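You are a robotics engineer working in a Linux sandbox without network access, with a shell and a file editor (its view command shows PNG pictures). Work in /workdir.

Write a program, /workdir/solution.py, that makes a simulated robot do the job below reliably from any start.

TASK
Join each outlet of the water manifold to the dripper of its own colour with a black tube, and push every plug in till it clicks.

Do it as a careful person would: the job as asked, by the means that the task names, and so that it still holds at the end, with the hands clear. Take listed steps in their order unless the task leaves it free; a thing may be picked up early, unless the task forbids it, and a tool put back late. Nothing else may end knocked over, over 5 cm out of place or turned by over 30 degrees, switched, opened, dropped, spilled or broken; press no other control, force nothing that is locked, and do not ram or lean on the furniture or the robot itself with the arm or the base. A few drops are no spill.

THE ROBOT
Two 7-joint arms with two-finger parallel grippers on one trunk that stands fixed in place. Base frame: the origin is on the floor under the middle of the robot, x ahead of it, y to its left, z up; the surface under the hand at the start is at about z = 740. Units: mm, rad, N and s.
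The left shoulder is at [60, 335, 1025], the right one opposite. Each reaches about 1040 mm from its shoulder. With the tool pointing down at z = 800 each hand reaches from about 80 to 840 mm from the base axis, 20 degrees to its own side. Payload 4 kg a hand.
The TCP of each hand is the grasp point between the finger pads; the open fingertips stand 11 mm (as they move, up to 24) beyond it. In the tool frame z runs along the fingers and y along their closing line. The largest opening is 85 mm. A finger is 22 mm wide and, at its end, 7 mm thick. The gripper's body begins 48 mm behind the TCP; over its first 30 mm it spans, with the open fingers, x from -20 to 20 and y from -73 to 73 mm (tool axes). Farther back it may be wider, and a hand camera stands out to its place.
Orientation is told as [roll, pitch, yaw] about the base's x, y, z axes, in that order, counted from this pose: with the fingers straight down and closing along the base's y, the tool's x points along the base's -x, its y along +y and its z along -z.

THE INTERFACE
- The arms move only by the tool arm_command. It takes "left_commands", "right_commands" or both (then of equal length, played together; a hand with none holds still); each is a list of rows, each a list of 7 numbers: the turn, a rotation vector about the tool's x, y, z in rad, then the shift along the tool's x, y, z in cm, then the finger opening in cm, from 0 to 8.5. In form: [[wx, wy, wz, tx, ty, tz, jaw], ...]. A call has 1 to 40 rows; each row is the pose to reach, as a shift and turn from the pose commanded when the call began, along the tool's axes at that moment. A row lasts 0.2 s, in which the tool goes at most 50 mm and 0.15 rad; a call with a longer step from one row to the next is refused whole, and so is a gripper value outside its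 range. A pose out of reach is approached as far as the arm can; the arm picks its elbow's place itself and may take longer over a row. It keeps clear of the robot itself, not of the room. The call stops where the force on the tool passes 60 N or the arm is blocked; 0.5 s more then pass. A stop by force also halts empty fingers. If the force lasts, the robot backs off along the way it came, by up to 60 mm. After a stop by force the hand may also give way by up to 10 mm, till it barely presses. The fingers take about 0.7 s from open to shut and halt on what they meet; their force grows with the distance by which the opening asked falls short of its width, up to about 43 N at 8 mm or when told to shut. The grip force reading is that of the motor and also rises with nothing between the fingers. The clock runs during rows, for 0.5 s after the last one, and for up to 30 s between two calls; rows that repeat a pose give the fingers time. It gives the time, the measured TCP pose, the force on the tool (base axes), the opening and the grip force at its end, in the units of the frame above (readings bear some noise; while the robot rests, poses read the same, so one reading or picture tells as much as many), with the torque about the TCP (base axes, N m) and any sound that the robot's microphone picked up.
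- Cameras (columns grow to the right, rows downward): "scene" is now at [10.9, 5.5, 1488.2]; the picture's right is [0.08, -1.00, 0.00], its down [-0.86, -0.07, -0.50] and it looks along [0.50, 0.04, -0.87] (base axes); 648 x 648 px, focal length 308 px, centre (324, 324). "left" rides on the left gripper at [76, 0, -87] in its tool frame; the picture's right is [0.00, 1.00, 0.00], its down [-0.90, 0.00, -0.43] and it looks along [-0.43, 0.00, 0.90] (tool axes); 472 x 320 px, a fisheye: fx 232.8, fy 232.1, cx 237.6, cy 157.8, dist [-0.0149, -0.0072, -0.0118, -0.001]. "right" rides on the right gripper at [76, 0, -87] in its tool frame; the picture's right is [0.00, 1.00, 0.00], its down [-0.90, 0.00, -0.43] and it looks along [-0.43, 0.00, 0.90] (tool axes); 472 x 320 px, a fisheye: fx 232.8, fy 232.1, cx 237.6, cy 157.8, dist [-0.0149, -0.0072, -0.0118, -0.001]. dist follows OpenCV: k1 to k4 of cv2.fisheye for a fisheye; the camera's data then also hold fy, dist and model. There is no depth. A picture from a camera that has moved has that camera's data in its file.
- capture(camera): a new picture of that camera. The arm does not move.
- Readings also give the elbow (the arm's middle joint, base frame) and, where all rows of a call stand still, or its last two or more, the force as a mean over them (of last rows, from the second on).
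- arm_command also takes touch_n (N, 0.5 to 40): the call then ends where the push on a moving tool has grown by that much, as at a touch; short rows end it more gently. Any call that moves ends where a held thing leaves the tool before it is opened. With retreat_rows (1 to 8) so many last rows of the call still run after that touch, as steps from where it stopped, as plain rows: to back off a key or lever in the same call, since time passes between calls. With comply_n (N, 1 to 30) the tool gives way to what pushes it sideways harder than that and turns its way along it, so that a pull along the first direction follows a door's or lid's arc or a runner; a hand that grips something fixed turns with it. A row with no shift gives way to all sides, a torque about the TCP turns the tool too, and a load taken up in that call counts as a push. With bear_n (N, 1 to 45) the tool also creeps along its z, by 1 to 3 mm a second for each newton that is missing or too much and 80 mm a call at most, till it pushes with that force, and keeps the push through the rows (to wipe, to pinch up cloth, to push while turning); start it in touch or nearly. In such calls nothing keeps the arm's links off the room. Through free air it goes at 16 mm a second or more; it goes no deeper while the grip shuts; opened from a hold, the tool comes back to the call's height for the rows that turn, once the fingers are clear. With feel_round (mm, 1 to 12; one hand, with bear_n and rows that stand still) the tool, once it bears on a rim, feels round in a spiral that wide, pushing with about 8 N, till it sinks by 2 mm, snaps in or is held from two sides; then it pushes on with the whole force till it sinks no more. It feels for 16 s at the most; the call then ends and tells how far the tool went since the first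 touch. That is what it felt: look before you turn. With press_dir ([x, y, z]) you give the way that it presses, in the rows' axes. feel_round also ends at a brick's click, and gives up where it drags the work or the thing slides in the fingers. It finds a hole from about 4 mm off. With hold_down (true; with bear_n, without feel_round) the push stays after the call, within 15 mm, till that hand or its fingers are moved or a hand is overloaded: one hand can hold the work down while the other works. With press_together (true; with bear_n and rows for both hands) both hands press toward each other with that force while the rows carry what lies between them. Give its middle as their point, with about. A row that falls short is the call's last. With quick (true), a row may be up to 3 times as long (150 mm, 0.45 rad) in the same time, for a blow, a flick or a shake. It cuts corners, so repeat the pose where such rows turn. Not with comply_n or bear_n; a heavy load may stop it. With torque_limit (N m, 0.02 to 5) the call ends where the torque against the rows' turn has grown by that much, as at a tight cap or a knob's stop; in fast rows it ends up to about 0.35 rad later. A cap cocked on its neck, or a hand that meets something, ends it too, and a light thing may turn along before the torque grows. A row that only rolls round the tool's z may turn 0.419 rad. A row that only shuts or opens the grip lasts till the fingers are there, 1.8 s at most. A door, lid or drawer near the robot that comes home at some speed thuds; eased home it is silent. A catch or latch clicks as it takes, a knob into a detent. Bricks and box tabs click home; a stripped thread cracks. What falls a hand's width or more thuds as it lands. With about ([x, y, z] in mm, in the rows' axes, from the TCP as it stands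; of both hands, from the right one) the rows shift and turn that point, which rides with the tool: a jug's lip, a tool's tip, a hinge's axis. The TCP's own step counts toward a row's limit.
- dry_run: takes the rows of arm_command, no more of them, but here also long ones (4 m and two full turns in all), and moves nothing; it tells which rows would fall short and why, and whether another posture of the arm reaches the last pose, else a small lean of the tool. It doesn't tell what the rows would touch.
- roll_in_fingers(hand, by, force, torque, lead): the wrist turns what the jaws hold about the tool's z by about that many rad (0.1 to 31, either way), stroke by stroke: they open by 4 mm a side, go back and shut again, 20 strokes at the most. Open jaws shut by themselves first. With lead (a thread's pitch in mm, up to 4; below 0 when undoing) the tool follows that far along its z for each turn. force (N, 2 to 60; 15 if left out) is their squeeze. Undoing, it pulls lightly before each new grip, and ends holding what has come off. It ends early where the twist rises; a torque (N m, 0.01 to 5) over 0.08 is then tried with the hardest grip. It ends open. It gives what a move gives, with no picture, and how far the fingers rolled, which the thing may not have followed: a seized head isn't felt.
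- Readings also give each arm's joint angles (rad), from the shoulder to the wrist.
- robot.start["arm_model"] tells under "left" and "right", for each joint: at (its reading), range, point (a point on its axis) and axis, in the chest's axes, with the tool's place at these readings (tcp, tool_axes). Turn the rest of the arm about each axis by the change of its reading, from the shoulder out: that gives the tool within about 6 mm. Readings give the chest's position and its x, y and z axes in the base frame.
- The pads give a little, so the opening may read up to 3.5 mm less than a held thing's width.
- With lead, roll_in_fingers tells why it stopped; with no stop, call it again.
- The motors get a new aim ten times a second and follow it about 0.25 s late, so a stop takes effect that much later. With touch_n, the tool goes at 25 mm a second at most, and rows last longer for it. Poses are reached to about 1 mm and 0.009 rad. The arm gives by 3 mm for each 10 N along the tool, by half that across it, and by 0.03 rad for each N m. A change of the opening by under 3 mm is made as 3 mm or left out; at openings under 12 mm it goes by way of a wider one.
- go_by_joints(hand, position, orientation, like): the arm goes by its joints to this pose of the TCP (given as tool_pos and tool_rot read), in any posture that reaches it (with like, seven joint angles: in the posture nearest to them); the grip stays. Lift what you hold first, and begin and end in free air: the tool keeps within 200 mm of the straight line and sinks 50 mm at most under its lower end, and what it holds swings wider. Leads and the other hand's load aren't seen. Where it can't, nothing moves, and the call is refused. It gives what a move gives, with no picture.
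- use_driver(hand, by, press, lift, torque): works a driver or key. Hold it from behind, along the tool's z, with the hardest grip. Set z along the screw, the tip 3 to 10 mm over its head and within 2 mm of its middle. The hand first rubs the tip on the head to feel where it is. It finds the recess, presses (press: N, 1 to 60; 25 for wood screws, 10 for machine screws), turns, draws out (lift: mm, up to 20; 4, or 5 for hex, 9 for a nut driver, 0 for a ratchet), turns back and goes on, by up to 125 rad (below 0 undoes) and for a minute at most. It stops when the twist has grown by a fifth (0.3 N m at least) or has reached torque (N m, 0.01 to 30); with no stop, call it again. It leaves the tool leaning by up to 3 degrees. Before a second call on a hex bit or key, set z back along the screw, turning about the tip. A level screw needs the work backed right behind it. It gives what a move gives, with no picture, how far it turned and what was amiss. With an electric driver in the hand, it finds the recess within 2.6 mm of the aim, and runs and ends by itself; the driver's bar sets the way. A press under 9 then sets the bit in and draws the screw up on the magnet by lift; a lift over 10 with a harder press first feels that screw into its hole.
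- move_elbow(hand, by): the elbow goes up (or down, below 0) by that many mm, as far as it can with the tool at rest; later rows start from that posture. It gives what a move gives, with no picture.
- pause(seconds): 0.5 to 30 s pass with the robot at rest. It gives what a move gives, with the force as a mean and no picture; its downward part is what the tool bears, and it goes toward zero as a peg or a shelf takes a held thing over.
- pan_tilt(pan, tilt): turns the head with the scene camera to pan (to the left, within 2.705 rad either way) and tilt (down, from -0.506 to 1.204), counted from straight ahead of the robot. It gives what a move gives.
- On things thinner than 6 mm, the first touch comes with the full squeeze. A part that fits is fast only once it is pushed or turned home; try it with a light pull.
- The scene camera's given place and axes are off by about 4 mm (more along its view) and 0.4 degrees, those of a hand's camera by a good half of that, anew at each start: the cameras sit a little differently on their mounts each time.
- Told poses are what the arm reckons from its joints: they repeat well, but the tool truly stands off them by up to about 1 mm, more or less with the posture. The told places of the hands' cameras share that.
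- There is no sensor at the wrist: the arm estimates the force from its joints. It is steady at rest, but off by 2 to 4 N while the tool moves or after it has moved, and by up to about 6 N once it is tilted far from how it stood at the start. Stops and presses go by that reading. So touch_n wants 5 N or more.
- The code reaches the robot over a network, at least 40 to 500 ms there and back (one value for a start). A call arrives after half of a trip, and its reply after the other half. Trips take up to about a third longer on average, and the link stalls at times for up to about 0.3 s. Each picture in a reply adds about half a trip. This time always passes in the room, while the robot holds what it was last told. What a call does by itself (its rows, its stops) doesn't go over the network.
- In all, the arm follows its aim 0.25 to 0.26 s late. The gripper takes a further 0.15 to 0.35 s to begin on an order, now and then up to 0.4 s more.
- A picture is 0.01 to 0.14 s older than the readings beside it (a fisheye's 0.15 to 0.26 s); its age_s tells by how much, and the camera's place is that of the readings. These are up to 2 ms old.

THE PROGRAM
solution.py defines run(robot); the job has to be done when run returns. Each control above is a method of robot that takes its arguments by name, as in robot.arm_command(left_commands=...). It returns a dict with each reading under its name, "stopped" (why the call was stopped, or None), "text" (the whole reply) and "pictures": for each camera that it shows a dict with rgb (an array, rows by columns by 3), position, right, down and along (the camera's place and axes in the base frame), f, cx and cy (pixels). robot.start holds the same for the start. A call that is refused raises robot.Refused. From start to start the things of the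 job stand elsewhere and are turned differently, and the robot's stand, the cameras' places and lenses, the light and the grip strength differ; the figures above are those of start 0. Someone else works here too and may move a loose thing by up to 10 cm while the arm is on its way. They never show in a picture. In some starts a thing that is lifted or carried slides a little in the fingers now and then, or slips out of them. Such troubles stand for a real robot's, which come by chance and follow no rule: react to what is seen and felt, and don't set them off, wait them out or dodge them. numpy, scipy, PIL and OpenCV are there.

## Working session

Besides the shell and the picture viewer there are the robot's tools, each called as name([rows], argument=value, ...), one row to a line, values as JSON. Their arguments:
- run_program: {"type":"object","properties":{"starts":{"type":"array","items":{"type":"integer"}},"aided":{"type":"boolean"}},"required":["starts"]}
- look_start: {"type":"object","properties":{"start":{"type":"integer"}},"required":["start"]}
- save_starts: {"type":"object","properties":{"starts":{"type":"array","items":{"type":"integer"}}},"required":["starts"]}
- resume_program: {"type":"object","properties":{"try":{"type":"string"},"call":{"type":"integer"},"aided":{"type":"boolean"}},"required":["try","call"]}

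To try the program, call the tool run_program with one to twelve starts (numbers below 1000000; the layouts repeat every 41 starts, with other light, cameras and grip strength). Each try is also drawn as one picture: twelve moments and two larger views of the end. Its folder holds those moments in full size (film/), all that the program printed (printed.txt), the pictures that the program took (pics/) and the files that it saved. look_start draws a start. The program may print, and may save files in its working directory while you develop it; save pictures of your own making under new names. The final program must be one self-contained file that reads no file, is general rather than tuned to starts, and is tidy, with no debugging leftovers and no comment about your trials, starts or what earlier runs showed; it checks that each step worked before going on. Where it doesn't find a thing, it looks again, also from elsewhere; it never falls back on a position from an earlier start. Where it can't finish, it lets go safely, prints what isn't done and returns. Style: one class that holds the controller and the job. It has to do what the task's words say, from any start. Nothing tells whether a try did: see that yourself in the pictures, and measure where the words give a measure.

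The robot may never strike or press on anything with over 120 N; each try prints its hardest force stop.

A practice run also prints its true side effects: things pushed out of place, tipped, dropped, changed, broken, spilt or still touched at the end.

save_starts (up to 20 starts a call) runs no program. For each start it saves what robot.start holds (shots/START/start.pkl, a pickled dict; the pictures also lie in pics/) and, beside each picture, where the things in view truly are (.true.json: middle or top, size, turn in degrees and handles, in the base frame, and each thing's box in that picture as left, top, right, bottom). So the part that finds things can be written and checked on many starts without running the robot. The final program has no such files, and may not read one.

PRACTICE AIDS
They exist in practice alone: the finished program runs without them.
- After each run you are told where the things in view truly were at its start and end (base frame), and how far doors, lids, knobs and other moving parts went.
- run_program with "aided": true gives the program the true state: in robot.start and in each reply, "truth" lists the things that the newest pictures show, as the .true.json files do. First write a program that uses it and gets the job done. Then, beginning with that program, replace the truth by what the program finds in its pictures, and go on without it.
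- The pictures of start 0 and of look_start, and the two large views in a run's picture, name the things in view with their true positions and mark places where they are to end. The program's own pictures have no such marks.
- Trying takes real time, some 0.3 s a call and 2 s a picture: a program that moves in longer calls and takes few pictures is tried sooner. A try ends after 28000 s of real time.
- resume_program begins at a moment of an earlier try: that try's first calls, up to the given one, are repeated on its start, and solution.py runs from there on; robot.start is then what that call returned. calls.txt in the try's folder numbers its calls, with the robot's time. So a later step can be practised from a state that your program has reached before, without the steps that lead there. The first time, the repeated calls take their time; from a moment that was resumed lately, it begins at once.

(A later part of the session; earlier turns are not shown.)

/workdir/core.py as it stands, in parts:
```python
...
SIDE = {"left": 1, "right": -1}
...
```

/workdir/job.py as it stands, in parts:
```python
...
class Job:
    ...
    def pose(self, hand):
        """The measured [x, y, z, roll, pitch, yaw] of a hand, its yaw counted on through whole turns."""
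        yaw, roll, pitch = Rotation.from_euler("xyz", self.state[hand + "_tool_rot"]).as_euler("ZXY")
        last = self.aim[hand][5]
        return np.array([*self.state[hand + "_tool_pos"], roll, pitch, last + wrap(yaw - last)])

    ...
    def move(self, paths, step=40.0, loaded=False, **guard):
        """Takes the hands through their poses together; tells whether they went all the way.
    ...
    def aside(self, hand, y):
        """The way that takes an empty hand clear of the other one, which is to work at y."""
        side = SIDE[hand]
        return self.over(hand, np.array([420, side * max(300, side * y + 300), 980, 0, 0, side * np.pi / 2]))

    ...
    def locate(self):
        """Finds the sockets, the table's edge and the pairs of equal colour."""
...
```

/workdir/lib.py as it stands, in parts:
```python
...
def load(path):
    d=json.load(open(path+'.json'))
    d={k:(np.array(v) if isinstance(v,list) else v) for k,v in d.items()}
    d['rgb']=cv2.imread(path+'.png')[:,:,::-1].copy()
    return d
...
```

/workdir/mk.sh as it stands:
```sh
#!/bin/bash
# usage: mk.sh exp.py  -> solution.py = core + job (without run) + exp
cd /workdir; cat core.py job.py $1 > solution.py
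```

resume_program(try="013_start0", call=306, aided=true)

```text
start 0: the program ran to its end; ended at 788 s after 25 calls; force stops 0; side effects: drip tube b is still touched; picture: runs/016_start0/film.png
truly, at the start (base frame, mm): drip tube middle [572.0, 233.0, 743.0]; tube plug middle [489.0, 284.0, 747.0], turned -114.0 degrees; tube plug middle [472.0, 246.0, 747.0], turned -114.0 degrees; drip tube middle [452.0, 159.0, 743.0]; tube plug middle [357.0, 204.0, 747.0], turned -104.0 degrees; tube plug middle [347.0, 163.0, 747.0], turned -104.0 degrees; drip tube middle [557.0, 89.0, 774.0]; tube plug middle [464.0, 65.0, 747.0], turned -68.0 degrees; tube plug middle [479.0, 27.0, 747.0], turned -68.0 degrees; drip tube middle [501.0, -2.0, 743.0]; tube plug middle [399.0, -28.0, 747.0], turned -64.0 degrees; tube plug middle [417.0, -65.0, 747.0], turned -64.0 degrees; drip tube middle [540.0, -223.0, 743.0]; tube plug middle [450.0, -168.0, 747.0], turned -110.0 degrees; tube plug middle [436.0, -207.0, 747.0], turned -110.0 degrees; drip tube middle [455.0, -240.0, 750.0]
truly, at the end (base frame, mm): drip tube middle [476.0, 95.0, 780.0]; tube plug middle [545.0, 185.0, 774.0], turned 90.0 degrees; tube plug middle [573.0, 33.0, 844.0], turned 91.0 degrees; drip tube middle [490.0, -185.0, 796.0]; tube plug middle [615.0, -195.0, 844.0], turned 90.0 degrees; tube plug middle [545.0, -119.0, 774.0], turned 90.0 degrees; drip tube middle [518.0, 185.0, 777.0]; tube plug middle [615.0, 185.0, 844.0], turned 90.0 degrees; tube plug middle [545.0, 109.0, 774.0], turned 89.0 degrees; drip tube middle [499.0, 50.0, 785.0]; tube plug middle [615.0, 109.0, 844.0], turned 90.0 degrees; tube plug middle [545.0, -43.0, 774.0], turned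 90.0 degrees; drip tube middle [493.0, -100.0, 789.0]; tube plug middle [545.0, -195.0, 774.0], turned 90.0 degrees; tube plug middle [615.0, -43.0, 844.0], turned 90.0 degrees; drip tube middle [490.0, -62.0, 800.0]
[{'name': 'drip tube', 'centre': [486.0, 92.0, 789.0], 'corners': [[575.0, 33.0, 849.0], [526.0, 185.0, 774.0], [439.0, 114.0, 758.0], [454.0, 56.0, 769.0]], 'top_z': 851.0}, {'name': 'tube plug', 'centre': [545.0, 185.0, 774.0], 'size': [16.0, 16.0, 41.0], 'yaw': 90.0, 'tilt': 89, 'foot_top_z': [763.0, 786.0]}, {'name': 'tube plug', 'centre': [594.0, 33.0, 846.0], 'size': [16.0, 16.0, 41.0], 'yaw': 94.0, 'tilt': 81, 'foot_top_z': [833.0, 860.0]}, {'name': 'drip tube', 'centre': [490.0, -185.0, 796.0], 'corners': [[596.0, -195.0, 845.0], [526.0, -119.0, 774.0], [446.0, -155.0, 771.0], [443.0, -224.0, 786.0]], 'top_z': 845.0}, {'name': 'tube plug', 'centre': [615.0, -195.0, 844.0], 'size': [16.0, 16.0, 41.0], 'yaw': 90.0, 'tilt': 89, 'foot_top_z': [835.0, 853.0]}, {'name': 'tube plug', 'centre': [545.0, -119.0, 774.0], 'size': [16.0, 16.0, 41.0], 'yaw': 90.0, 'tilt': 90, 'foot_top_z': [763.0, 785.0]}, {'name': 'drip tube', 'centre': [519.0, 184.0, 777.0], 'corners': [[596.0, 185.0, 844.0], [508.0, 235.0, 744.0], [476.0, 195.0, 750.0], [526.0, 108.0, 773.0]], 'top_z': 844.0}, {'name': 'tube plug', 'centre': [615.0, 185.0, 844.0], 'size': [16.0, 16.0, 41.0], 'yaw': 90.0, 'tilt': 90, 'foot_top_z': [834.0, 855.0]}, {'name': 'tube plug', 'centre': [545.0, 109.0, 774.0], 'size': [16.0, 16.0, 41.0], 'yaw': 89.0, 'tilt': 91, 'foot_top_z': [763.0, 785.0]}, {'name': 'drip tube', 'centre': [499.0, 50.0, 785.0], 'corners': [[596.0, 109.0, 844.0], [506.0, 101.0, 801.0], [451.0, -3.0, 764.0
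30 0 SNAP [(0.0, 0.03, 16.4, 29, 0.31), (-0.05, -0.03, 17.1, 27, 0.06), (-0.1, -0.08, 17.8, 25, -0.08), (-0.15, -0.13, 20.6, 20, 0.14)]
36 0 SNAP [(0.0, 0.04, 16.3, 35, 0.38), (-0.05, -0.01, 17.5, 34, 0.28), (-0.1, -0.08, 21.3, 29, 0.2)]
30 -0.25 SNAP [(-0.25, -0.23, 16.9, 28, -0.11), (-0.2, -0.18, 17.8, 25, 0.23), (-0.15, -0.13, 20.1, 21, 0.23)]
30 0.1 SNAP [(0.1, 0.13, 15.5, 30, 0.33), (0.05, 0.08, 16.1, 29, 0.24), (0.0, 0.02, 17.1, 27, 0.26), (-0.05, -0.03, 17.8, 25, -0.01), (-0.1, -0.08, 20.2, 19, 0.14)]
```

```bash
cd /workdir && ls && cat job.py
```

```text
base.py
build.sh
cal.pkl
core.py
exp.py
fix.json
job.py
lib.py
mk.sh
mont.py
mt.py
pics
runs
shots
solution.py
start0
t_cal.py
t_fix.py
t_misc.py
t_plug.py
t_rough.py
v
OTHER = {"left": "right", "right": "left"}
CLEAR_Z = 920.0
HANG_Z = 1140.0
GAP = 30.0
SEATED = 11.0
CALIBRATION_VIEWS = ((140, 150, 960, 0, 0, 0), (30, 115, 885, 0, -0.2, 0), (70, 170, 900, -0.35, 0, 1.2))
SURVEY_VIEWS = ((140, 150, 960), (140, 380, 960), (60, 130, 930), (190, 130, 900))
LAYING_PATH = ((47, HANG_Z), (47, 1050), (137, 960), (227, 870), (277, 830), (305, 830))


def reaches(hand, pose):
    wrist = pose[:3] - 310 * frame(pose)[:, 2]
    return 258 < np.linalg.norm(wrist - [60, 335 * SIDE[hand], 1025]) < 715


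def at_height(pose, z):
    return np.array([*pose[:2], z, *pose[3:]], float)


def shifted(pose, by):
    return pose + np.r_[by, 0, 0, 0]


class Job:
    def __init__(self, robot):
        self.robot = robot
        self.state = robot.start
        self.sounds = []
        self.aim = {hand: np.zeros(6) for hand in SIDE}
        self.jaw = {hand: 85.0 for hand in SIDE}
        self.lean = {hand: 0.0 for hand in SIDE}
        self.tip = {hand: np.zeros(3) for hand in SIDE}
        self.place = self.holes = self.mounts = self.edge = None
        self.pairs = []
        self.seated = set()
        self.bad_hold = set()
        self.failures = []
        self.curl = 0.0
        self.layings = 0

    def log(self, *a):  #D
        print(f"{self.state['time']:6.1f}", *[np.round(x, 2).tolist() if isinstance(x, (np.ndarray, float, np.floating)) else x for x in a])  #D

    # Controller

    def note(self, reply):
        self.state = reply
        if reply.get("heard"): self.log("heard", reply["heard"])  #D
        self.sounds.append(str(reply.get("heard") or ""))

    def heard(self, sound, since):
        return any(sound in sounds for sounds in self.sounds[since:])

    def capture(self, camera):
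        reply = self.robot.capture(camera=camera)
        self.sounds.append(str(reply.get("heard") or ""))
        return reply["pictures"][camera]

    def view(self, hand):
        return remount(self.capture(hand), self.mounts[hand])

    def pose(self, hand):
        """The measured [x, y, z, roll, pitch, yaw] of a hand, its yaw counted on through whole turns."""
        yaw, roll, pitch = Rotation.from_euler("xyz", self.state[hand + "_tool_rot"]).as_euler("ZXY")
        last = self.aim[hand][5]
        return np.array([*self.state[hand + "_tool_pos"], roll, pitch, last + wrap(yaw - last)])

    def row(self, hand, pose):
        back = frame(self.aim[hand]).T
        turn = Rotation.from_matrix(back @ frame(pose)).as_rotvec()
        return [*map(float, turn), *map(float, back @ (pose - self.aim[hand])[:3] / 10), self.jaw[hand] / 10]

    def move(self, paths, step=40.0, loaded=False, **guard):
        """Takes the hands through their poses together; tells whether they went all the way.

        A loaded hand is sprung back from its aim, so it goes on from that aim and isn't expected to arrive.
        """
        if not loaded:
            self.aim.update({hand: self.pose(hand) for hand in paths})
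        tracks = {hand: [self.aim[hand]] for hand in paths}
        for leg in range(max(map(len, paths.values()))):
            ways = {hand: np.array(path[min(leg, len(path) - 1)], float) - tracks[hand][-1] for hand, path in paths.items()}
            rows = int(max(max(np.linalg.norm(way[:3]) / step, np.abs(way[3:]).sum() / 0.14) for way in ways.values())) + 1
            for hand, track in tracks.items():
                track += list(track[-1] + np.outer(np.arange(1, rows + 1) / rows, ways[hand]))
        tracks = {hand: track[1:] + track[-1:] for hand, track in tracks.items()}
        for first in range(0, len(tracks[next(iter(paths))]), 22):
            parts = {hand: track[first:first + 22] for hand, track in tracks.items()}
            commands = {hand + "_commands": [self.row(hand, pose) for pose in part] for hand, part in parts.items()}
            self.note(self.robot.arm_command(**commands, **guard))
            self.aim.update({hand: part[-1] for hand, part in parts.items()})
            errors = np.abs([self.pose(hand) - self.aim[hand] for hand in paths])
            if self.state["stopped"] or (not loaded and (errors[:, :3].max() > 12 or errors[:, 3:].max() > 0.1)):
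                for h in paths: self.log("  short", h, self.aim[h], self.pose(h) - self.aim[h], self.state["stopped"], self.state[h + "_wrist_force"], self.state[h + "_joint angles"])  #D
                self.aim.update({hand: self.pose(hand) for hand in paths})
                return False
        return True

    def grip(self, hand, opening):
        self.jaw[hand] = opening
        self.note(self.robot.arm_command(**{hand + "_commands": [self.row(hand, self.aim[hand])]}))

    def holds(self, hand):
        return self.jaw[hand] == 0 and 11 < self.state[hand + "_opening"] < 19

    def over(self, hand, goal):
        """The way to a goal that passes above the tubes and the manifold."""
        here = self.pose(hand)
        return [at_height(here, max(here[2], CLEAR_Z)), at_height(goal, max(goal[2], CLEAR_Z)), goal]

    def aside(self, hand, y):
        """The way that takes an empty hand clear of the other one, which is to work at y."""
        side = SIDE[hand]
        return self.over(hand, np.array([420, side * max(300, side * y + 300), 980, 0, 0, side * np.pi / 2]))

    def at(self, back, left, z):
        return np.array([*self.place[:2], z]) - back * heading(self.place[2]) + left * heading(self.place[2] + np.pi / 2)

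    # Looking

    def locate(self):
        """Finds the sockets, the table's edge and the pairs of equal colour."""
        for x, y, tilt in ((420, 300, 0.95), (380, 420, 0.85), (350, 450, 1.1)):
            self.move({hand: [[x, y * side, 1020, 0, 0, 0.8 * side]] for hand, side in SIDE.items()})
            self.note(self.robot.pan_tilt(pan=0, tilt=tilt))
            self.place = rough_place(remount(self.capture("scene"), np.zeros(6)))
            if self.place is None:
                continue
            pictures = self.socket_pictures()
            self.place, self.mounts, sightings, good = calibrate(pictures, self.place)
            self.log("place", self.place, good.sum(), [len(s) for s in sightings])  #D
            if good.sum() >= 20:
                views = [remount(picture, self.mounts[hand]) for hand, picture in pictures]
                self.holes = lattice(self.place)
                self.edge = np.mean([table_edge(view, self.place) for view in views[:2]])
                self.plan(list(match_colours(views, sightings, self.place)))
                return True
        return False

    def socket_pictures(self):
        pictures = []
        for back, out, z, roll, pitch, yaw in CALIBRATION_VIEWS:
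            self.move({hand: [[*self.at(back, out * side, z), roll * side, pitch, self.place[2] + yaw * side]]
                       for hand, side in SIDE.items()})
            pictures += [(hand, self.capture(hand)) for hand in SIDE]
        return pictures

    def plan(self, drippers):
        """Orders the pairs so that an outlet is plugged before a tube hangs over it from the dripper above."""
        columns = list(range(COLUMNS))[::1 if self.place[1] < 0 else -1]
        column = columns[0]
        while columns:
            column = column if column in columns else columns[0]
            columns.remove(column)
            outlet = drippers.index(column)
            self.pairs.append(dict(zip(SIDE, sorted([(0, outlet), (1, column)], key=lambda socket: socket[1]))))
            column = outlet
        self.log("edge", self.edge, "pairs", [list(p.values()) for p in self.pairs])  #D

    def survey(self, back, out, z):
        self.jaw = {hand: 85.0 for hand in SIDE}
        goals = {hand: self.at(back, out * side, z) for hand, side in SIDE.items()}
        self.move({hand: self.over(hand, np.r_[goal, 0, 0, SIDE[hand] * np.clip((abs(goal[1]) - 250) / 250, 0, 0.8)])
                   for hand, goal in goals.items()})
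        views = [self.view(hand) for hand in SIDE]
        return distinct([plug for view in views for plug in find_plugs(
            view, (self.edge, view["eye"][1] - 250), (self.place[0] - 22, view["eye"][1] + 250), 1.25)])

    def plugs_near(self, hand, spot, reach):
        low, high = np.maximum(spot[:2] - reach, [self.edge, -np.inf]), spot[:2] + reach
        return find_plugs(self.view(hand), low, high, 1.0)

    # Getting a tube into both hands

    def setbacks(self, spot):
        return sum(apart(spot, other) < 25 for other in self.failures)

    def priority(self, plug):
        """Lower is better: a plug that lies free, but where a fitted tube will soon cover it."""
        x, y, _ = plug["pose"]
        spans = [sorted(self.holes[socket][1] for socket in pair.values())
                 for pair in self.pairs if not self.seated.issuperset(pair.values())]
        covered = next((turn for turn, (low, high) in enumerate(spans)
                        if low - 45 < y < high + 45 and x > self.place[0] - 170), 3)
        return (min(covered, 3) + min(plug["crowd"], 150) / 25 + 8 * (1 - plug["match"]) + abs(y) / 1000
                + 4 * self.setbacks(plug["pose"]))

    def grasp_pose(self, hand, plug):
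        """Fingertips just above the table and just behind the plug's middle; the camera is on the tube's side."""
        yaw = SIDE[hand] * ((SIDE[hand] * plug[2] + 0.2) % (2 * np.pi) - 0.2)
        for pitch in (0, -0.12, 0.12, -0.24, 0.24):
            pose = np.array([plug[0], plug[1], PLUG_Z, 0, pitch, yaw])
            pose = shifted(pose, -5 * heading(yaw) - (18.7 + 11 * abs(pitch)) * frame(pose)[:, 2])
            if reaches(hand, pose):
                return pose
        return None

    def pick(self, hand, plug):
        """Takes a lying plug, after a close look at it."""
        grasp = self.grasp_pose(hand, plug)
        self.jaw[hand] = GAP
        if grasp is None or not self.move({hand: self.over(hand, shifted(grasp, [0, 0, 60] + 20 * heading(plug[2])))}):
            return False
        again = [seen["pose"] for seen in self.plugs_near(hand, plug, 25)
                 if apart(seen["pose"], plug) < 12 and abs(wrap(seen["pose"][2] - plug[2])) < 0.4]
        self.log("pick", hand, plug, [np.round(a - plug, 2).tolist() for a in again])  #D
        grasp = self.grasp_pose(hand, again[0]) if again else None
        if grasp is None:
            return False
        self.move({hand: [shifted(grasp, [0, 0, 25])]})
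        self.move({hand: [grasp]}, step=5, touch_n=8)
        if self.pose(hand)[2] < grasp[2] + 2.5:
            self.grip(hand, 0)
        self.log("  grasp", self.pose(hand) - grasp, self.state[hand + "_opening"], self.state[hand + "_wrist_force"])  #D
        if not self.holds(hand):
            self.grip(hand, GAP)
            self.move({hand: [at_height(grasp, CLEAR_Z)]})
            return False
        self.lean[hand] = grasp[4]
        tip = np.array([*again[0][:2], PLUG_Z]) + PLUG_PARTS[-1][1] * heading(again[0][2])
        self.tip[hand] = frame(grasp).T @ (tip - self.pose(hand)[:3]) * [1, 0, 1]
        return True

    def take_tube(self):
        """Takes one plug of a loose tube and draws the tube out from among the others."""
        plugs = []
        for view in SURVEY_VIEWS:
            plugs = distinct(plugs + self.survey(*view))
            if any(not self.setbacks(plug["pose"]) for plug in plugs):
                break
        self.log("survey", [(*np.round(p["pose"][:2]).astype(int).tolist(), round(float(self.priority(p)), 1)) for p in plugs])  #D
        if not plugs:
            return False
        plug = min(plugs, key=self.priority)["pose"]
        self.failures.append(plug)
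        hand = "left" if plug[1] > 0 else "right"
        side = SIDE[hand]
        self.move({OTHER[hand]: self.aside(OTHER[hand], plug[1])})
        if not self.pick(hand, plug):
            return True
        across = [(other["pose"] - plug)[:2] @ heading(plug[2] + np.pi / 2)[:2] for other in plugs
                  if 25 < apart(other["pose"], plug) < 60]
        self.curl, self.layings = -side * 35.0 * np.sign(sum(np.sign(across))), 0
        here = self.pose(hand)
        front = np.array([min(here[0], max(self.edge + 40, 330)), here[1], 840, 0, here[4], here[5]])
        hang = np.array([max(self.edge + 70, 330), here[1], HANG_Z, 0, here[4], side * np.pi / 2])
        if self.move({hand: [shifted(here, [0, 0, 35]), front, hang]}, touch_n=10):
            self.failures.pop()
        elif self.holds(hand):
            self.bad_hold.add(hand)
        return True

    def laying_path(self, hand, spot):
        """The way of a hand that lowers a hanging tube and lays it along the table's edge, its far plug at spot."""
        side, x = SIDE[hand], max(spot[0] - self.curl, self.edge + 45)
        return [np.array([x, spot[1] + side * out, z, 0, self.lean[hand], side * np.pi / 2]) for out, z in LAYING_PATH]

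    def laying_spot(self, hand, view):
        side = SIDE[hand]
        xs, ys = np.arange(self.edge - 20, self.place[0] - 30, 2.0), np.arange(-400, 400, 2.0)
        room = np.minimum(room_map(view, xs, ys), xs[:, None] - self.edge)

        def merit(spot):
            track = room[np.searchsorted(xs, spot[0]), np.abs(ys - spot[1] + side * 15) < 50]
            return (min(track.min(), 70) + track.mean() / 10 - abs(spot[1]) / 25 - 25 * self.setbacks(spot)
                    - 100 * sum(not reaches(hand, pose) for pose in self.laying_path(hand, spot)))

        spot = max((np.array([self.edge + inward, side * y]) for inward in range(55, 130, 10)
                    for y in range(-220, 160, 10)), key=merit)
        self.log("spot", spot, merit(spot), "curl", self.curl)  #D
        return spot

    def take_other_end(self, hand):
        """Lays the held tube out so that its far plug lies free, and takes that with the other hand."""
        side, other = SIDE[hand], OTHER[hand]
        x = max(self.edge + 70, 330)
        hang = [[x, y, HANG_Z, 0, self.lean[hand], side * np.pi / 2] for y in (side * max(side * self.pose(hand)[1], 0), side * 330)]
        self.jaw[other] = 85.0
        if not (self.move({hand: hang}, step=30)
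                and self.move({other: self.over(other, np.array([self.place[0] - 140, -side * 70, 960, 0, 0, 0]))})):
            return
        view = self.view(other)
        spot = self.laying_spot(hand, view)
        before = find_plugs(view, (self.edge, spot[1] - 130), spot + 130, 1.25)
        self.failures.append(spot)
        path = self.laying_path(hand, spot)
        self.jaw[other] = GAP
        if not (self.move({other: self.aside(other, spot[1] - side * 40)}) and self.move({hand: path}, step=25)
                and self.move({other: self.over(other, np.array([*spot, 900, 0, 0, -side * np.pi / 2]))})):
            return

        def doubt(plug):
            x, y, yaw = plug["pose"]
            lay_there = any(apart(old["pose"], (x, y)) < 6 and abs(wrap(old["pose"][2] - yaw)) < 0.2 for old in before)
            return abs(apart((x, y), path[-1]) - LAYING_PATH[-1][0]) / 50 + abs(wrap(yaw + side * np.pi / 2)) + 3 * lay_there

        self.capture("scene")  #D
        plugs = self.plugs_near(other, spot, 120)
        self.log("landed", [(np.round(p["pose"], 2).tolist(), p["crowd"], round(float(doubt(p)), 1)) for p in plugs])  #D
        plug = min(plugs, key=doubt, default=None)
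        if plug is None or doubt(plug) > 2.2:
            self.curl = -45.0 if self.curl > -45 else 0.0
            return
        self.curl = plug["pose"][0] - path[-1][0]
        self.layings += 1
        if plug["crowd"] < 50 * self.layings and self.pick(other, plug["pose"]):
            if self.joined(hand):
                self.failures.pop()
            else:
                self.bad_hold.add(other)

    def joined(self, hand):
        """Tells whether both hands have the same tube, by drawing it gently taut."""
        side, other = SIDE[hand], OTHER[hand]
        fixed = at_height(self.pose(hand), CLEAR_Z)
        slack, near, far = ([fixed[0], fixed[1] - side * span, CLEAR_Z, 0, self.lean[other], -side * np.pi / 2]
                            for span in (270, 320, 420))
        if not self.move({hand: [fixed], other: [shifted(self.pose(other), [0, 0, 40]), near]}):
            return False
        taut = not self.move({other: [far]}, step=4, touch_n=6)
        self.log("  taut", taut, abs(self.pose(other)[1] - self.pose(hand)[1]), self.state[other + "_wrist_force"], self.state[hand + "_wrist_force"])  #D
        self.move({other: [slack]})
        return taut

    def put_down(self, hand):
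        """Lowers what the hand has to the table, in front of the fitted tubes, and lets it go."""
        self.log("put down", hand, self.pose(hand), self.state[hand + "_opening"])  #D
        if self.state[hand + "_opening"] > 2:
            if self.holds(OTHER[hand]):
                self.move({each: [np.r_[self.edge + 110, self.pose(each)[1:]]] for each in SIDE})
            here = self.pose(hand)
            self.move({hand: [np.r_[max(here[0], self.edge + 110), here[1], 785, 0, here[4:]]]}, touch_n=10)
        self.grip(hand, GAP)
        self.move({hand: [at_height(self.pose(hand), CLEAR_Z)]})
        self.bad_hold.discard(hand)

    # Plugging

    def holding(self, hand, tip, roll, turn=0.0):
        """The hand's pose that has its plug's tip at a point, leaning outward by roll, its tube turned inward by turn."""
        pose = np.array([*tip, -SIDE[hand] * roll, self.lean[hand], self.place[2] + SIDE[hand] * turn])
        return shifted(pose, -frame(pose) @ self.tip[hand])

    def line_up(self, hand, socket, depth):
        """Brings the hand to where its plug's tip is depth into the socket; the other hand carries the far plug along."""
        side, other = SIDE[hand], OTHER[hand]
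        hole, ahead = self.holes[socket], heading(self.place[2])
        across = (hole - self.at(0, 0, 0)) @ heading(self.place[2] + np.pi / 2)
        rolls = np.arange(0.2 if self.holds(other) else 0, 0.8, 0.04)
        roll = next((roll for roll in rolls if reaches(hand, self.holding(hand, hole + 22 * ahead, roll))), rolls[-1])
        goal = self.holding(hand, hole + depth * ahead + [0, 0, 0.8], roll)
        paths = {hand: [at_height(goal, CLEAR_Z)]}
        if self.holds(other):
            paths[other] = [self.holding(other, self.at(30, across - side * 205, CLEAR_Z - 20), 0.35, 0.3)]
        elif not self.move({other: self.aside(other, goal[1])}):
            return False
        self.log("line up", hand, socket, goal)  #D
        return (self.move(paths) and self.move({hand: [shifted(goal, [0, 0, 45])]}, step=25)
                and self.move({hand: [goal]}, step=5, touch_n=10))

    def plug_in(self, hand, socket):
        """Pushes the held plug in till it clicks and lets go of it."""
        ahead = heading(self.place[2])
        if not self.line_up(hand, socket, -8):
            self.bad_hold.add(hand)
            self.move({hand: [at_height(self.pose(hand), CLEAR_Z)]})
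            return
        self.capture(hand)  #D
        start, since = self.aim[hand], len(self.sounds)
        for depth in (24, 34):
            self.move({hand: [shifted(start, (depth + 8) * ahead)]}, step=3, loaded=True)
            self.log("  push", depth, self.pose(hand) - start, self.state[hand + "_wrist_force"], self.state[hand + "_opening"])  #D
            if self.heard("snap", since) or (self.pose(hand) - start)[:3] @ ahead < 12:
                break
        if self.holds(hand) and not self.heard("snap", since):
            self.move({hand: [shifted(start, 5 * ahead)]}, step=4, loaded=True)
            self.note(self.robot.arm_command(**{hand + "_commands": [self.row(hand, self.aim[hand])] * 2}, bear_n=25,
                                             feel_round=7, press_dir=(frame(start).T @ ahead).tolist()))
            self.aim[hand] = self.pose(hand)
            self.log("  feel", self.pose(hand) - start, self.state[hand + "_wrist_force"], self.state["stopped"])  #D
        if self.heard("snap", since):
            self.move({hand: [self.pose(hand)]}, step=5, loaded=True)
            self.grip(hand, GAP)
            self.seated.add(socket)
            here = self.pose(hand)
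            self.move({hand: [shifted(here, -35 * frame(here)[:, 2]), at_height(shifted(here, -35 * frame(here)[:, 2]), CLEAR_Z + 30)]})
            self.capture("scene")  #D
        else:
            self.move({hand: [shifted(start, -15 * ahead)]}, step=4, loaded=True)
            self.move({hand: [at_height(self.pose(hand), CLEAR_Z)]})
            self.bad_hold.add(hand)

    def unplug(self, hand, socket):
        """Takes a seated plug out again, to get at a tube whose other plug was lost."""
        self.log("unplug", hand, socket)  #D
        self.jaw[hand], self.lean[hand], self.tip[hand] = GAP, 0.0, np.array([-25.5, 0, 18.7])
        if self.line_up(hand, socket, SEATED):
            self.grip(hand, 0)
        if self.holds(hand):
            self.move({hand: [shifted(self.aim[hand], -45 * heading(self.place[2]))]}, step=3, loaded=True)
        if self.holds(hand) and np.linalg.norm((self.pose(hand) - self.aim[hand])[:3]) < 8:
            self.seated.discard(socket)
        else:
            self.grip(hand, GAP)
        self.move({hand: [at_height(self.pose(hand), CLEAR_Z)]})

    def connect(self, pair):
        """Joins two sockets, {hand: socket}; each round does the next step from how things stand."""
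        for _ in range(14):
            seated = [hand for hand in SIDE if pair[hand] in self.seated]
            held = [hand for hand in SIDE if self.holds(hand) and hand not in self.bad_hold]
            spoilt = [hand for hand in SIDE if self.jaw[hand] == 0 and hand not in held]
            self.log("state", seated, held, spoilt)  #D
            if len(seated) == 2:
                return True
            if len(seated) + len(held) == 2:
                hand = min(held, key=pair.get)
                self.plug_in(hand, pair[hand])
            elif spoilt and not (seated and self.holds(spoilt[0])):
                self.put_down(spoilt[0])
            elif seated:
                self.unplug(seated[0], pair[seated[0]])
            elif held:
                self.take_other_end(held[0])
            elif not self.take_tube():
                return False
        return False

    def run(self):
        if not self.locate():
            print("Not done: the manifold wasn't found.")
            return
        for pair in self.pairs:
            if not self.connect(pair):
                break
        self.socket_pictures()


def run(robot):
    Job(robot).run()
```

```bash
cd /workdir && cat > exp.py <<'EOF'

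def run(robot):
    j=Job(robot)
    note=j.note
    def n(r):
        t=j.state['time'];note(r)
        print(round(r['time']-t,1),*[f"{h[0]} {j.pose(h)[:3].round().tolist()} {j.pose(h)[3:].round(2).tolist()} q {np.round(r[h+'_joint angles'],2).tolist()}" for h in SIDE])
    j.note=n
    j.locate()
    j.move({h:j.aside(h,0) for h in SIDE})
EOF
./mk.sh exp.py
```

```text
(no output)
```

run_program(starts=[6])

```text
start 6: the program ran to its end; ended at 21 s after 16 calls; force stops 0; side effects: none; picture: runs/017_start6/film.png
truly, at the start (base frame, mm): drip tube middle [474.0, 237.0, 743.0]; tube plug middle [369.0, 248.0, 747.0], turned -85.0 degrees; tube plug middle [373.0, 206.0, 747.0], turned -85.0 degrees; drip tube middle [452.0, 29.0, 743.0]; tube plug middle [366.0, 92.0, 747.0], turned -115.0 degrees; tube plug middle [349.0, 54.0, 747.0], turned -115.0 degrees; drip tube middle [459.0, -73.0, 743.0]; tube plug middle [354.0, -57.0, 747.0], turned -87.0 degrees; tube plug middle [357.0, -99.0, 747.0], turned -87.0 degrees; drip tube middle [492.0, -159.0, 743.0]; tube plug middle [387.0, -155.0, 747.0], turned -80.0 degrees; tube plug middle [394.0, -197.0, 747.0], turned -80.0 degrees; drip tube middle [396.0, -259.0, 743.0]; tube plug middle [291.0, -246.0, 747.0], turned -85.0 degrees; tube plug middle [294.0, -288.0, 747.0], turned -85.0 degrees; drip tube middle [478.0, -443.0, 743.0]
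truly, at the end (base frame, mm): drip tube middle [474.0, 237.0, 743.0]; tube plug middle [369.0, 248.0, 747.0], turned -85.0 degrees; tube plug middle [373.0, 206.0, 747.0], turned -85.0 degrees; drip tube middle [452.0, 29.0, 743.0]; tube plug middle [366.0, 92.0, 747.0], turned -115.0 degrees; tube plug middle [349.0, 54.0, 747.0], turned -115.0 degrees; drip tube middle [459.0, -73.0, 743.0]; tube plug middle [354.0, -57.0, 747.0], turned -87.0 degrees; tube plug middle [357.0, -99.0, 747.0], turned -87.0 degrees; drip tube middle [492.0, -159.0, 743.0]; tube plug middle [387.0, -155.0, 747.0], turned -80.0 degrees; tube plug middle [394.0, -197.0, 747.0], turned -80.0 degrees; drip tube middle [396.0, -259.0, 743.0]; tube plug middle [291.0, -246.0, 747.0], turned -85.0 degrees; tube plug middle [294.0, -288.0, 747.0], turned -85.0 degrees; drip tube middle [478.0, -443.0, 743.0]
2.5 l [419.0, 300.0, 1020.0] [-0.0, -0.0, 0.8] q [-0.06, 0.16, -0.17, 1.77, 0.03, 1.21, 2.23] r [420.0, -300.0, 1020.0] [0.0, 0.0, -0.8] q [1.09, 0.82, 1.91, 1.8, -0.76, 1.65, -3.06]
1.3 l [419.0, 300.0, 1020.0] [-0.0, -0.0, 0.8] q [-0.06, 0.16, -0.17, 1.77, 0.03, 1.21, 2.23] r [420.0, -300.0, 1020.0] [0.0, 0.0, -0.8] q [1.09, 0.82, 1.91, 1.8, -0.76, 1.65, -3.06]
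2.0 l [380.0, 420.0, 1020.0] [0.0, 0.0, 0.8] q [-0.3, 0.1, -0.03, 1.85, 0.0, 1.2, 2.61] r [379.0, -420.0, 1020.0] [0.0, 0.0, -0.8] q [0.83, 0.72, 1.92, 1.88, -0.67, 1.57, -2.74]
1.2 l [380.0, 420.0, 1020.0] [0.0, 0.0, 0.8] q [-0.3, 0.1, -0.03, 1.85, 0.0, 1.2, 2.61] r [380.0, -419.0, 1020.0] [0.0, 0.0, -0.8] q [0.84, 0.73, 1.92, 1.88, -0.67, 1.57, -2.74]
3.2 l [362.0, 54.0, 961.0] [-0.0, 0.0, -0.01] q [0.38, 0.37, -0.48, 1.74, 0.19, 1.07, 2.22] r [362.0, -247.0, 960.0] [0.0, -0.0, -0.0] q [1.38, 0.76, 1.87, 2.06, -0.74, 1.41, -2.4]
2.1 l [473.0, 19.0, 885.0] [0.0, -0.2, -0.01] q [0.52, 0.58, -0.32, 1.67, 0.44, 0.81, 2.09] r [471.0, -212.0, 885.0] [-0.0, -0.2, -0.01] q [1.24, 0.93, 1.6, 2.04, -1.11, 1.18, -2.37]
3.8 l [433.0, 73.0, 901.0] [-0.35, 0.0, 1.2] q [0.67, 0.33, 0.01, 2.07, 0.24, 0.42, 1.07] r [431.0, -266.0, 900.0] [0.35, 0.0, -1.21] q [1.13, 0.98, 1.89, 2.32, -1.29, 1.39, -3.06]
  16.1 place [504.49, -105.43, -0.0] 44 [9, 7, 8, 8, 6, 6]
  16.1 edge 230.49 pairs [[(1, 0), (0, 1)], [(1, 1), (0, 3)], [(1, 3), (0, 5)], [(0, 4), (1, 5)], [(0, 2), (1, 4)], [(0, 0), (1, 2)]]
5.1 l [428.0, 149.0, 940.0] [-0.23, 0.0, 1.32] q [0.48, 0.22, -0.02, 2.01, 0.09, 0.68, 1.26] r [427.0, -276.0, 935.0] [0.27, -0.0, -1.29] q [0.91, 1.37, 2.32, 2.19, -1.22, 2.05, -3.06]
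  21.2   short left [420.0, 300.0, 980.0, 0.0, 0.0, 1.57] [8.4, -151.1, -39.8, -0.23, 0.0, -0.25] None [0.8, -3.5, -0.7] [0.482, 0.223, -0.016, 2.012, 0.093, 0.679, 1.26]
  21.2   short right [420.0, -300.0, 980.0, 0.0, 0.0, -1.57] [6.9, 23.7, -45.1, 0.27, -0.0, 0.28] None [2.1, -0.2, 1.5] [0.913, 1.37, 2.318, 2.192, -1.216, 2.051, -3.06]
```

```bash
cd /workdir && python3 -c "
import pickle,numpy as np
np.set_printoptions(suppress=True,precision=2,linewidth=220)
for s in range(29):
    d=pickle.load(open(f'shots/{s}/start.pkl','rb'))
    print(s,*[f'{np.round(d[h+\"_tool_pos\"]).astype(int)} {np.array(d[h+\"_joint angles\"])}' for h in ('left','right')],d['chest position'])
"
```

```text
0 [ 421  185 1075] [ 0.05  0.22 -0.41  1.54  0.09  1.41  2.67] [ 497 -221 1026] [-0.36  0.53 -0.99  1.46  0.45  1.38  2.5 ] [0.0, 0.0, 1024.8]
1 [ 511  184 1046] [-0.18  0.53 -0.83  1.33  0.38  1.45  2.51] [ 421 -184 1095] [-0.25  0.28 -0.84  1.47  0.21  1.48  2.55] [-0.1, 0.1, 1024.8]
2 [ 476  262 1064] [-0.46  0.41 -0.94  1.46  0.33  1.44  2.67] [ 444 -118 1076] [ 0.15  0.35 -0.52  1.38  0.17  1.45  2.48] [-0.2, 0.0, 1024.8]
3 [ 497  219 1046] [-0.45  0.66 -1.3   1.41  0.63  1.54  2.34] [ 446 -112 1093] [ 0.16  0.36 -0.53  1.32  0.18  1.51  2.47] [0.0, 0.0, 1024.9]
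4 [ 434  152 1058] [-0.02  0.32 -0.64  1.5   0.19  1.38  2.51] [ 496 -383 1042] [ 0.52  0.42  0.97  1.5  -0.35  1.4  -2.68] [-0.1, -0.1, 1024.8]
5 [ 533  108 1008] [ 0.12  0.6  -0.58  1.24  0.32  1.38  2.46] [ 444 -314 1089] [-0.86  0.55 -1.5   1.5   0.55  1.59  2.53] [-0.0, 0.1, 1024.8]
6 [ 540   59 1101] [ 0.36  0.63 -0.36  0.83  0.21  1.71  2.51] [ 496 -387 1026] [ 0.59  0.49  1.13  1.55 -0.45  1.39 -2.57] [0.1, -0.2, 1024.9]
7 [523 344 995] [-0.71  0.73 -1.26  1.48  0.69  1.44  2.58] [ 528 -128 1027] [ 0.06  0.57 -0.63  1.24  0.33  1.43  2.48] [-0.0, -0.1, 1024.8]
8 [ 530  118 1014] [ 0.08  0.59 -0.62  1.25  0.34  1.4   2.46] [ 507 -369 1022] [ 0.52  0.45  0.93  1.52 -0.36  1.35 -2.7 ] [-0.0, 0.1, 1024.9]
9 [ 454   72 1074] [ 0.36  0.41 -0.35  1.28  0.14  1.48  2.45] [ 467 -278 1022] [-0.7   0.68 -1.45  1.59  0.68  1.48  2.35] [-0.1, -0.1, 1024.7]
10 [ 487  242 1012] [-0.16  0.38 -0.52  1.55  0.19  1.26  2.76] [ 508 -194 1006] [-0.24  0.56 -0.88  1.45  0.43  1.34  2.47] [0.1, -0.1, 1024.6]
11 [ 450  304 1042] [-0.38  0.26 -0.56  1.61  0.14  1.31  2.93] [ 532 -105 1023] [ 0.14  0.6  -0.57  1.2   0.31  1.43  2.48] [0.0, -0.2, 1024.5]
12 [ 419  189 1090] [-0.08  0.22 -0.58  1.51  0.12  1.45  2.65] [ 479 -257 1025] [-0.58  0.58 -1.23  1.54  0.55  1.41  2.45] [-0.0, 0.0, 1024.9]
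13 [ 414  202 1100] [-0.58  0.48 -1.46  1.49  0.48  1.58  2.29] [ 506 -196 1011] [-0.24  0.55 -0.88  1.44  0.42  1.35  2.49] [-0.0, 0.2, 1024.8]
14 [ 452  301 1083] [-0.35  0.24 -0.55  1.5   0.12  1.43  2.94] [ 438 -141 1055] [-0.05  0.36 -0.73  1.49  0.24  1.39  2.45] [-0.1, 0.0, 1024.9]
15 [ 482  341 1090] [ 0.73  0.39  1.15  1.44 -0.36  1.54 -2.74] [ 454  -77 1093] [ 0.39  0.39 -0.28  1.23  0.11  1.53  2.48] [-0.1, -0.0, 1024.7]
16 [ 488  240 1034] [-0.26  0.4  -0.68  1.49  0.25  1.34  2.7 ] [ 424 -175 1091] [-0.26  0.31 -0.92  1.47  0.25  1.48  2.49] [0.0, -0.0, 1024.7]
17 [ 448  104 1031] [ 0.13  0.41 -0.6   1.46  0.24  1.34  2.4 ] [ 470 -272 1060] [-0.66  0.59 -1.38  1.49  0.58  1.53  2.44] [0.2, -0.2, 1024.8]
18 [ 424  180 1102] [-0.01  0.23 -0.52  1.45  0.11  1.49  2.64] [ 505 -202 1015] [-0.29  0.56 -0.96  1.44  0.46  1.38  2.46] [-0.0, -0.1, 1024.8]
19 [ 437  144 1096] [ 0.09  0.3  -0.51  1.38  0.14  1.5   2.55] [ 485 -246 1017] [-0.47  0.52 -1.05  1.54  0.46  1.35  2.52] [-0.0, 0.1, 1024.6]
20 [ 516  172 1001] [-0.25  0.67 -1.07  1.4   0.58  1.41  2.33] [ 472 -270 1020] [-0.67  0.68 -1.43  1.58  0.67  1.47  2.34] [0.2, -0.1, 1024.7]
21 [ 429  166 1079] [-0.01  0.27 -0.58  1.48  0.15  1.43  2.58] [ 413 -202 1075] [-0.47  0.32 -1.1   1.57  0.28  1.43  2.49] [0.0, 0.1, 1024.7]
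22 [ 488  317 1093] [ 0.78  0.41  1.16  1.41 -0.38  1.56 -2.79] [ 444 -121 1078] [ 0.13  0.35 -0.53  1.38  0.17  1.46  2.48] [-0.1, -0.1, 1024.9]
23 [488 238 998] [-0.31  0.46 -0.78  1.57  0.34  1.25  2.62] [ 437 -142 1046] [-0.01  0.35 -0.66  1.51  0.22  1.36  2.47] [0.0, 0.0, 1024.8]
24 [ 489  238 1032] [-0.25  0.41 -0.68  1.49  0.26  1.33  2.69] [ 433 -155 1083] [-0.07  0.32 -0.71  1.44  0.2   1.46  2.51] [-0.1, 0.1, 1024.8]
25 [ 523  148 1018] [ 0.09  0.52 -0.48  1.32  0.24  1.36  2.58] [ 528 -344 1012] [ 0.59  0.54  1.02  1.48 -0.46  1.38 -2.69] [0.0, 0.3, 1024.7]
26 [ 503  207 1021] [-0.29  0.53 -0.92  1.44  0.43  1.37  2.5 ] [ 440 -134 1104] [ 0.09  0.32 -0.55  1.33  0.17  1.53  2.51] [-0.1, -0.1, 1024.8]
27 [500 211 995] [-0.29  0.54 -0.88  1.51  0.42  1.29  2.5 ] [ 458 -293 1044] [-0.77  0.64 -1.5   1.58  0.64  1.52  2.4 ] [0.0, 0.1, 1024.8]
28 [ 440  319 1043] [-0.88  0.52 -1.4   1.64  0.52  1.43  2.57] [ 453  -80 1047] [ 0.34  0.41 -0.35  1.37  0.14  1.39  2.46] [0.0, 0.2, 1024.7]
```

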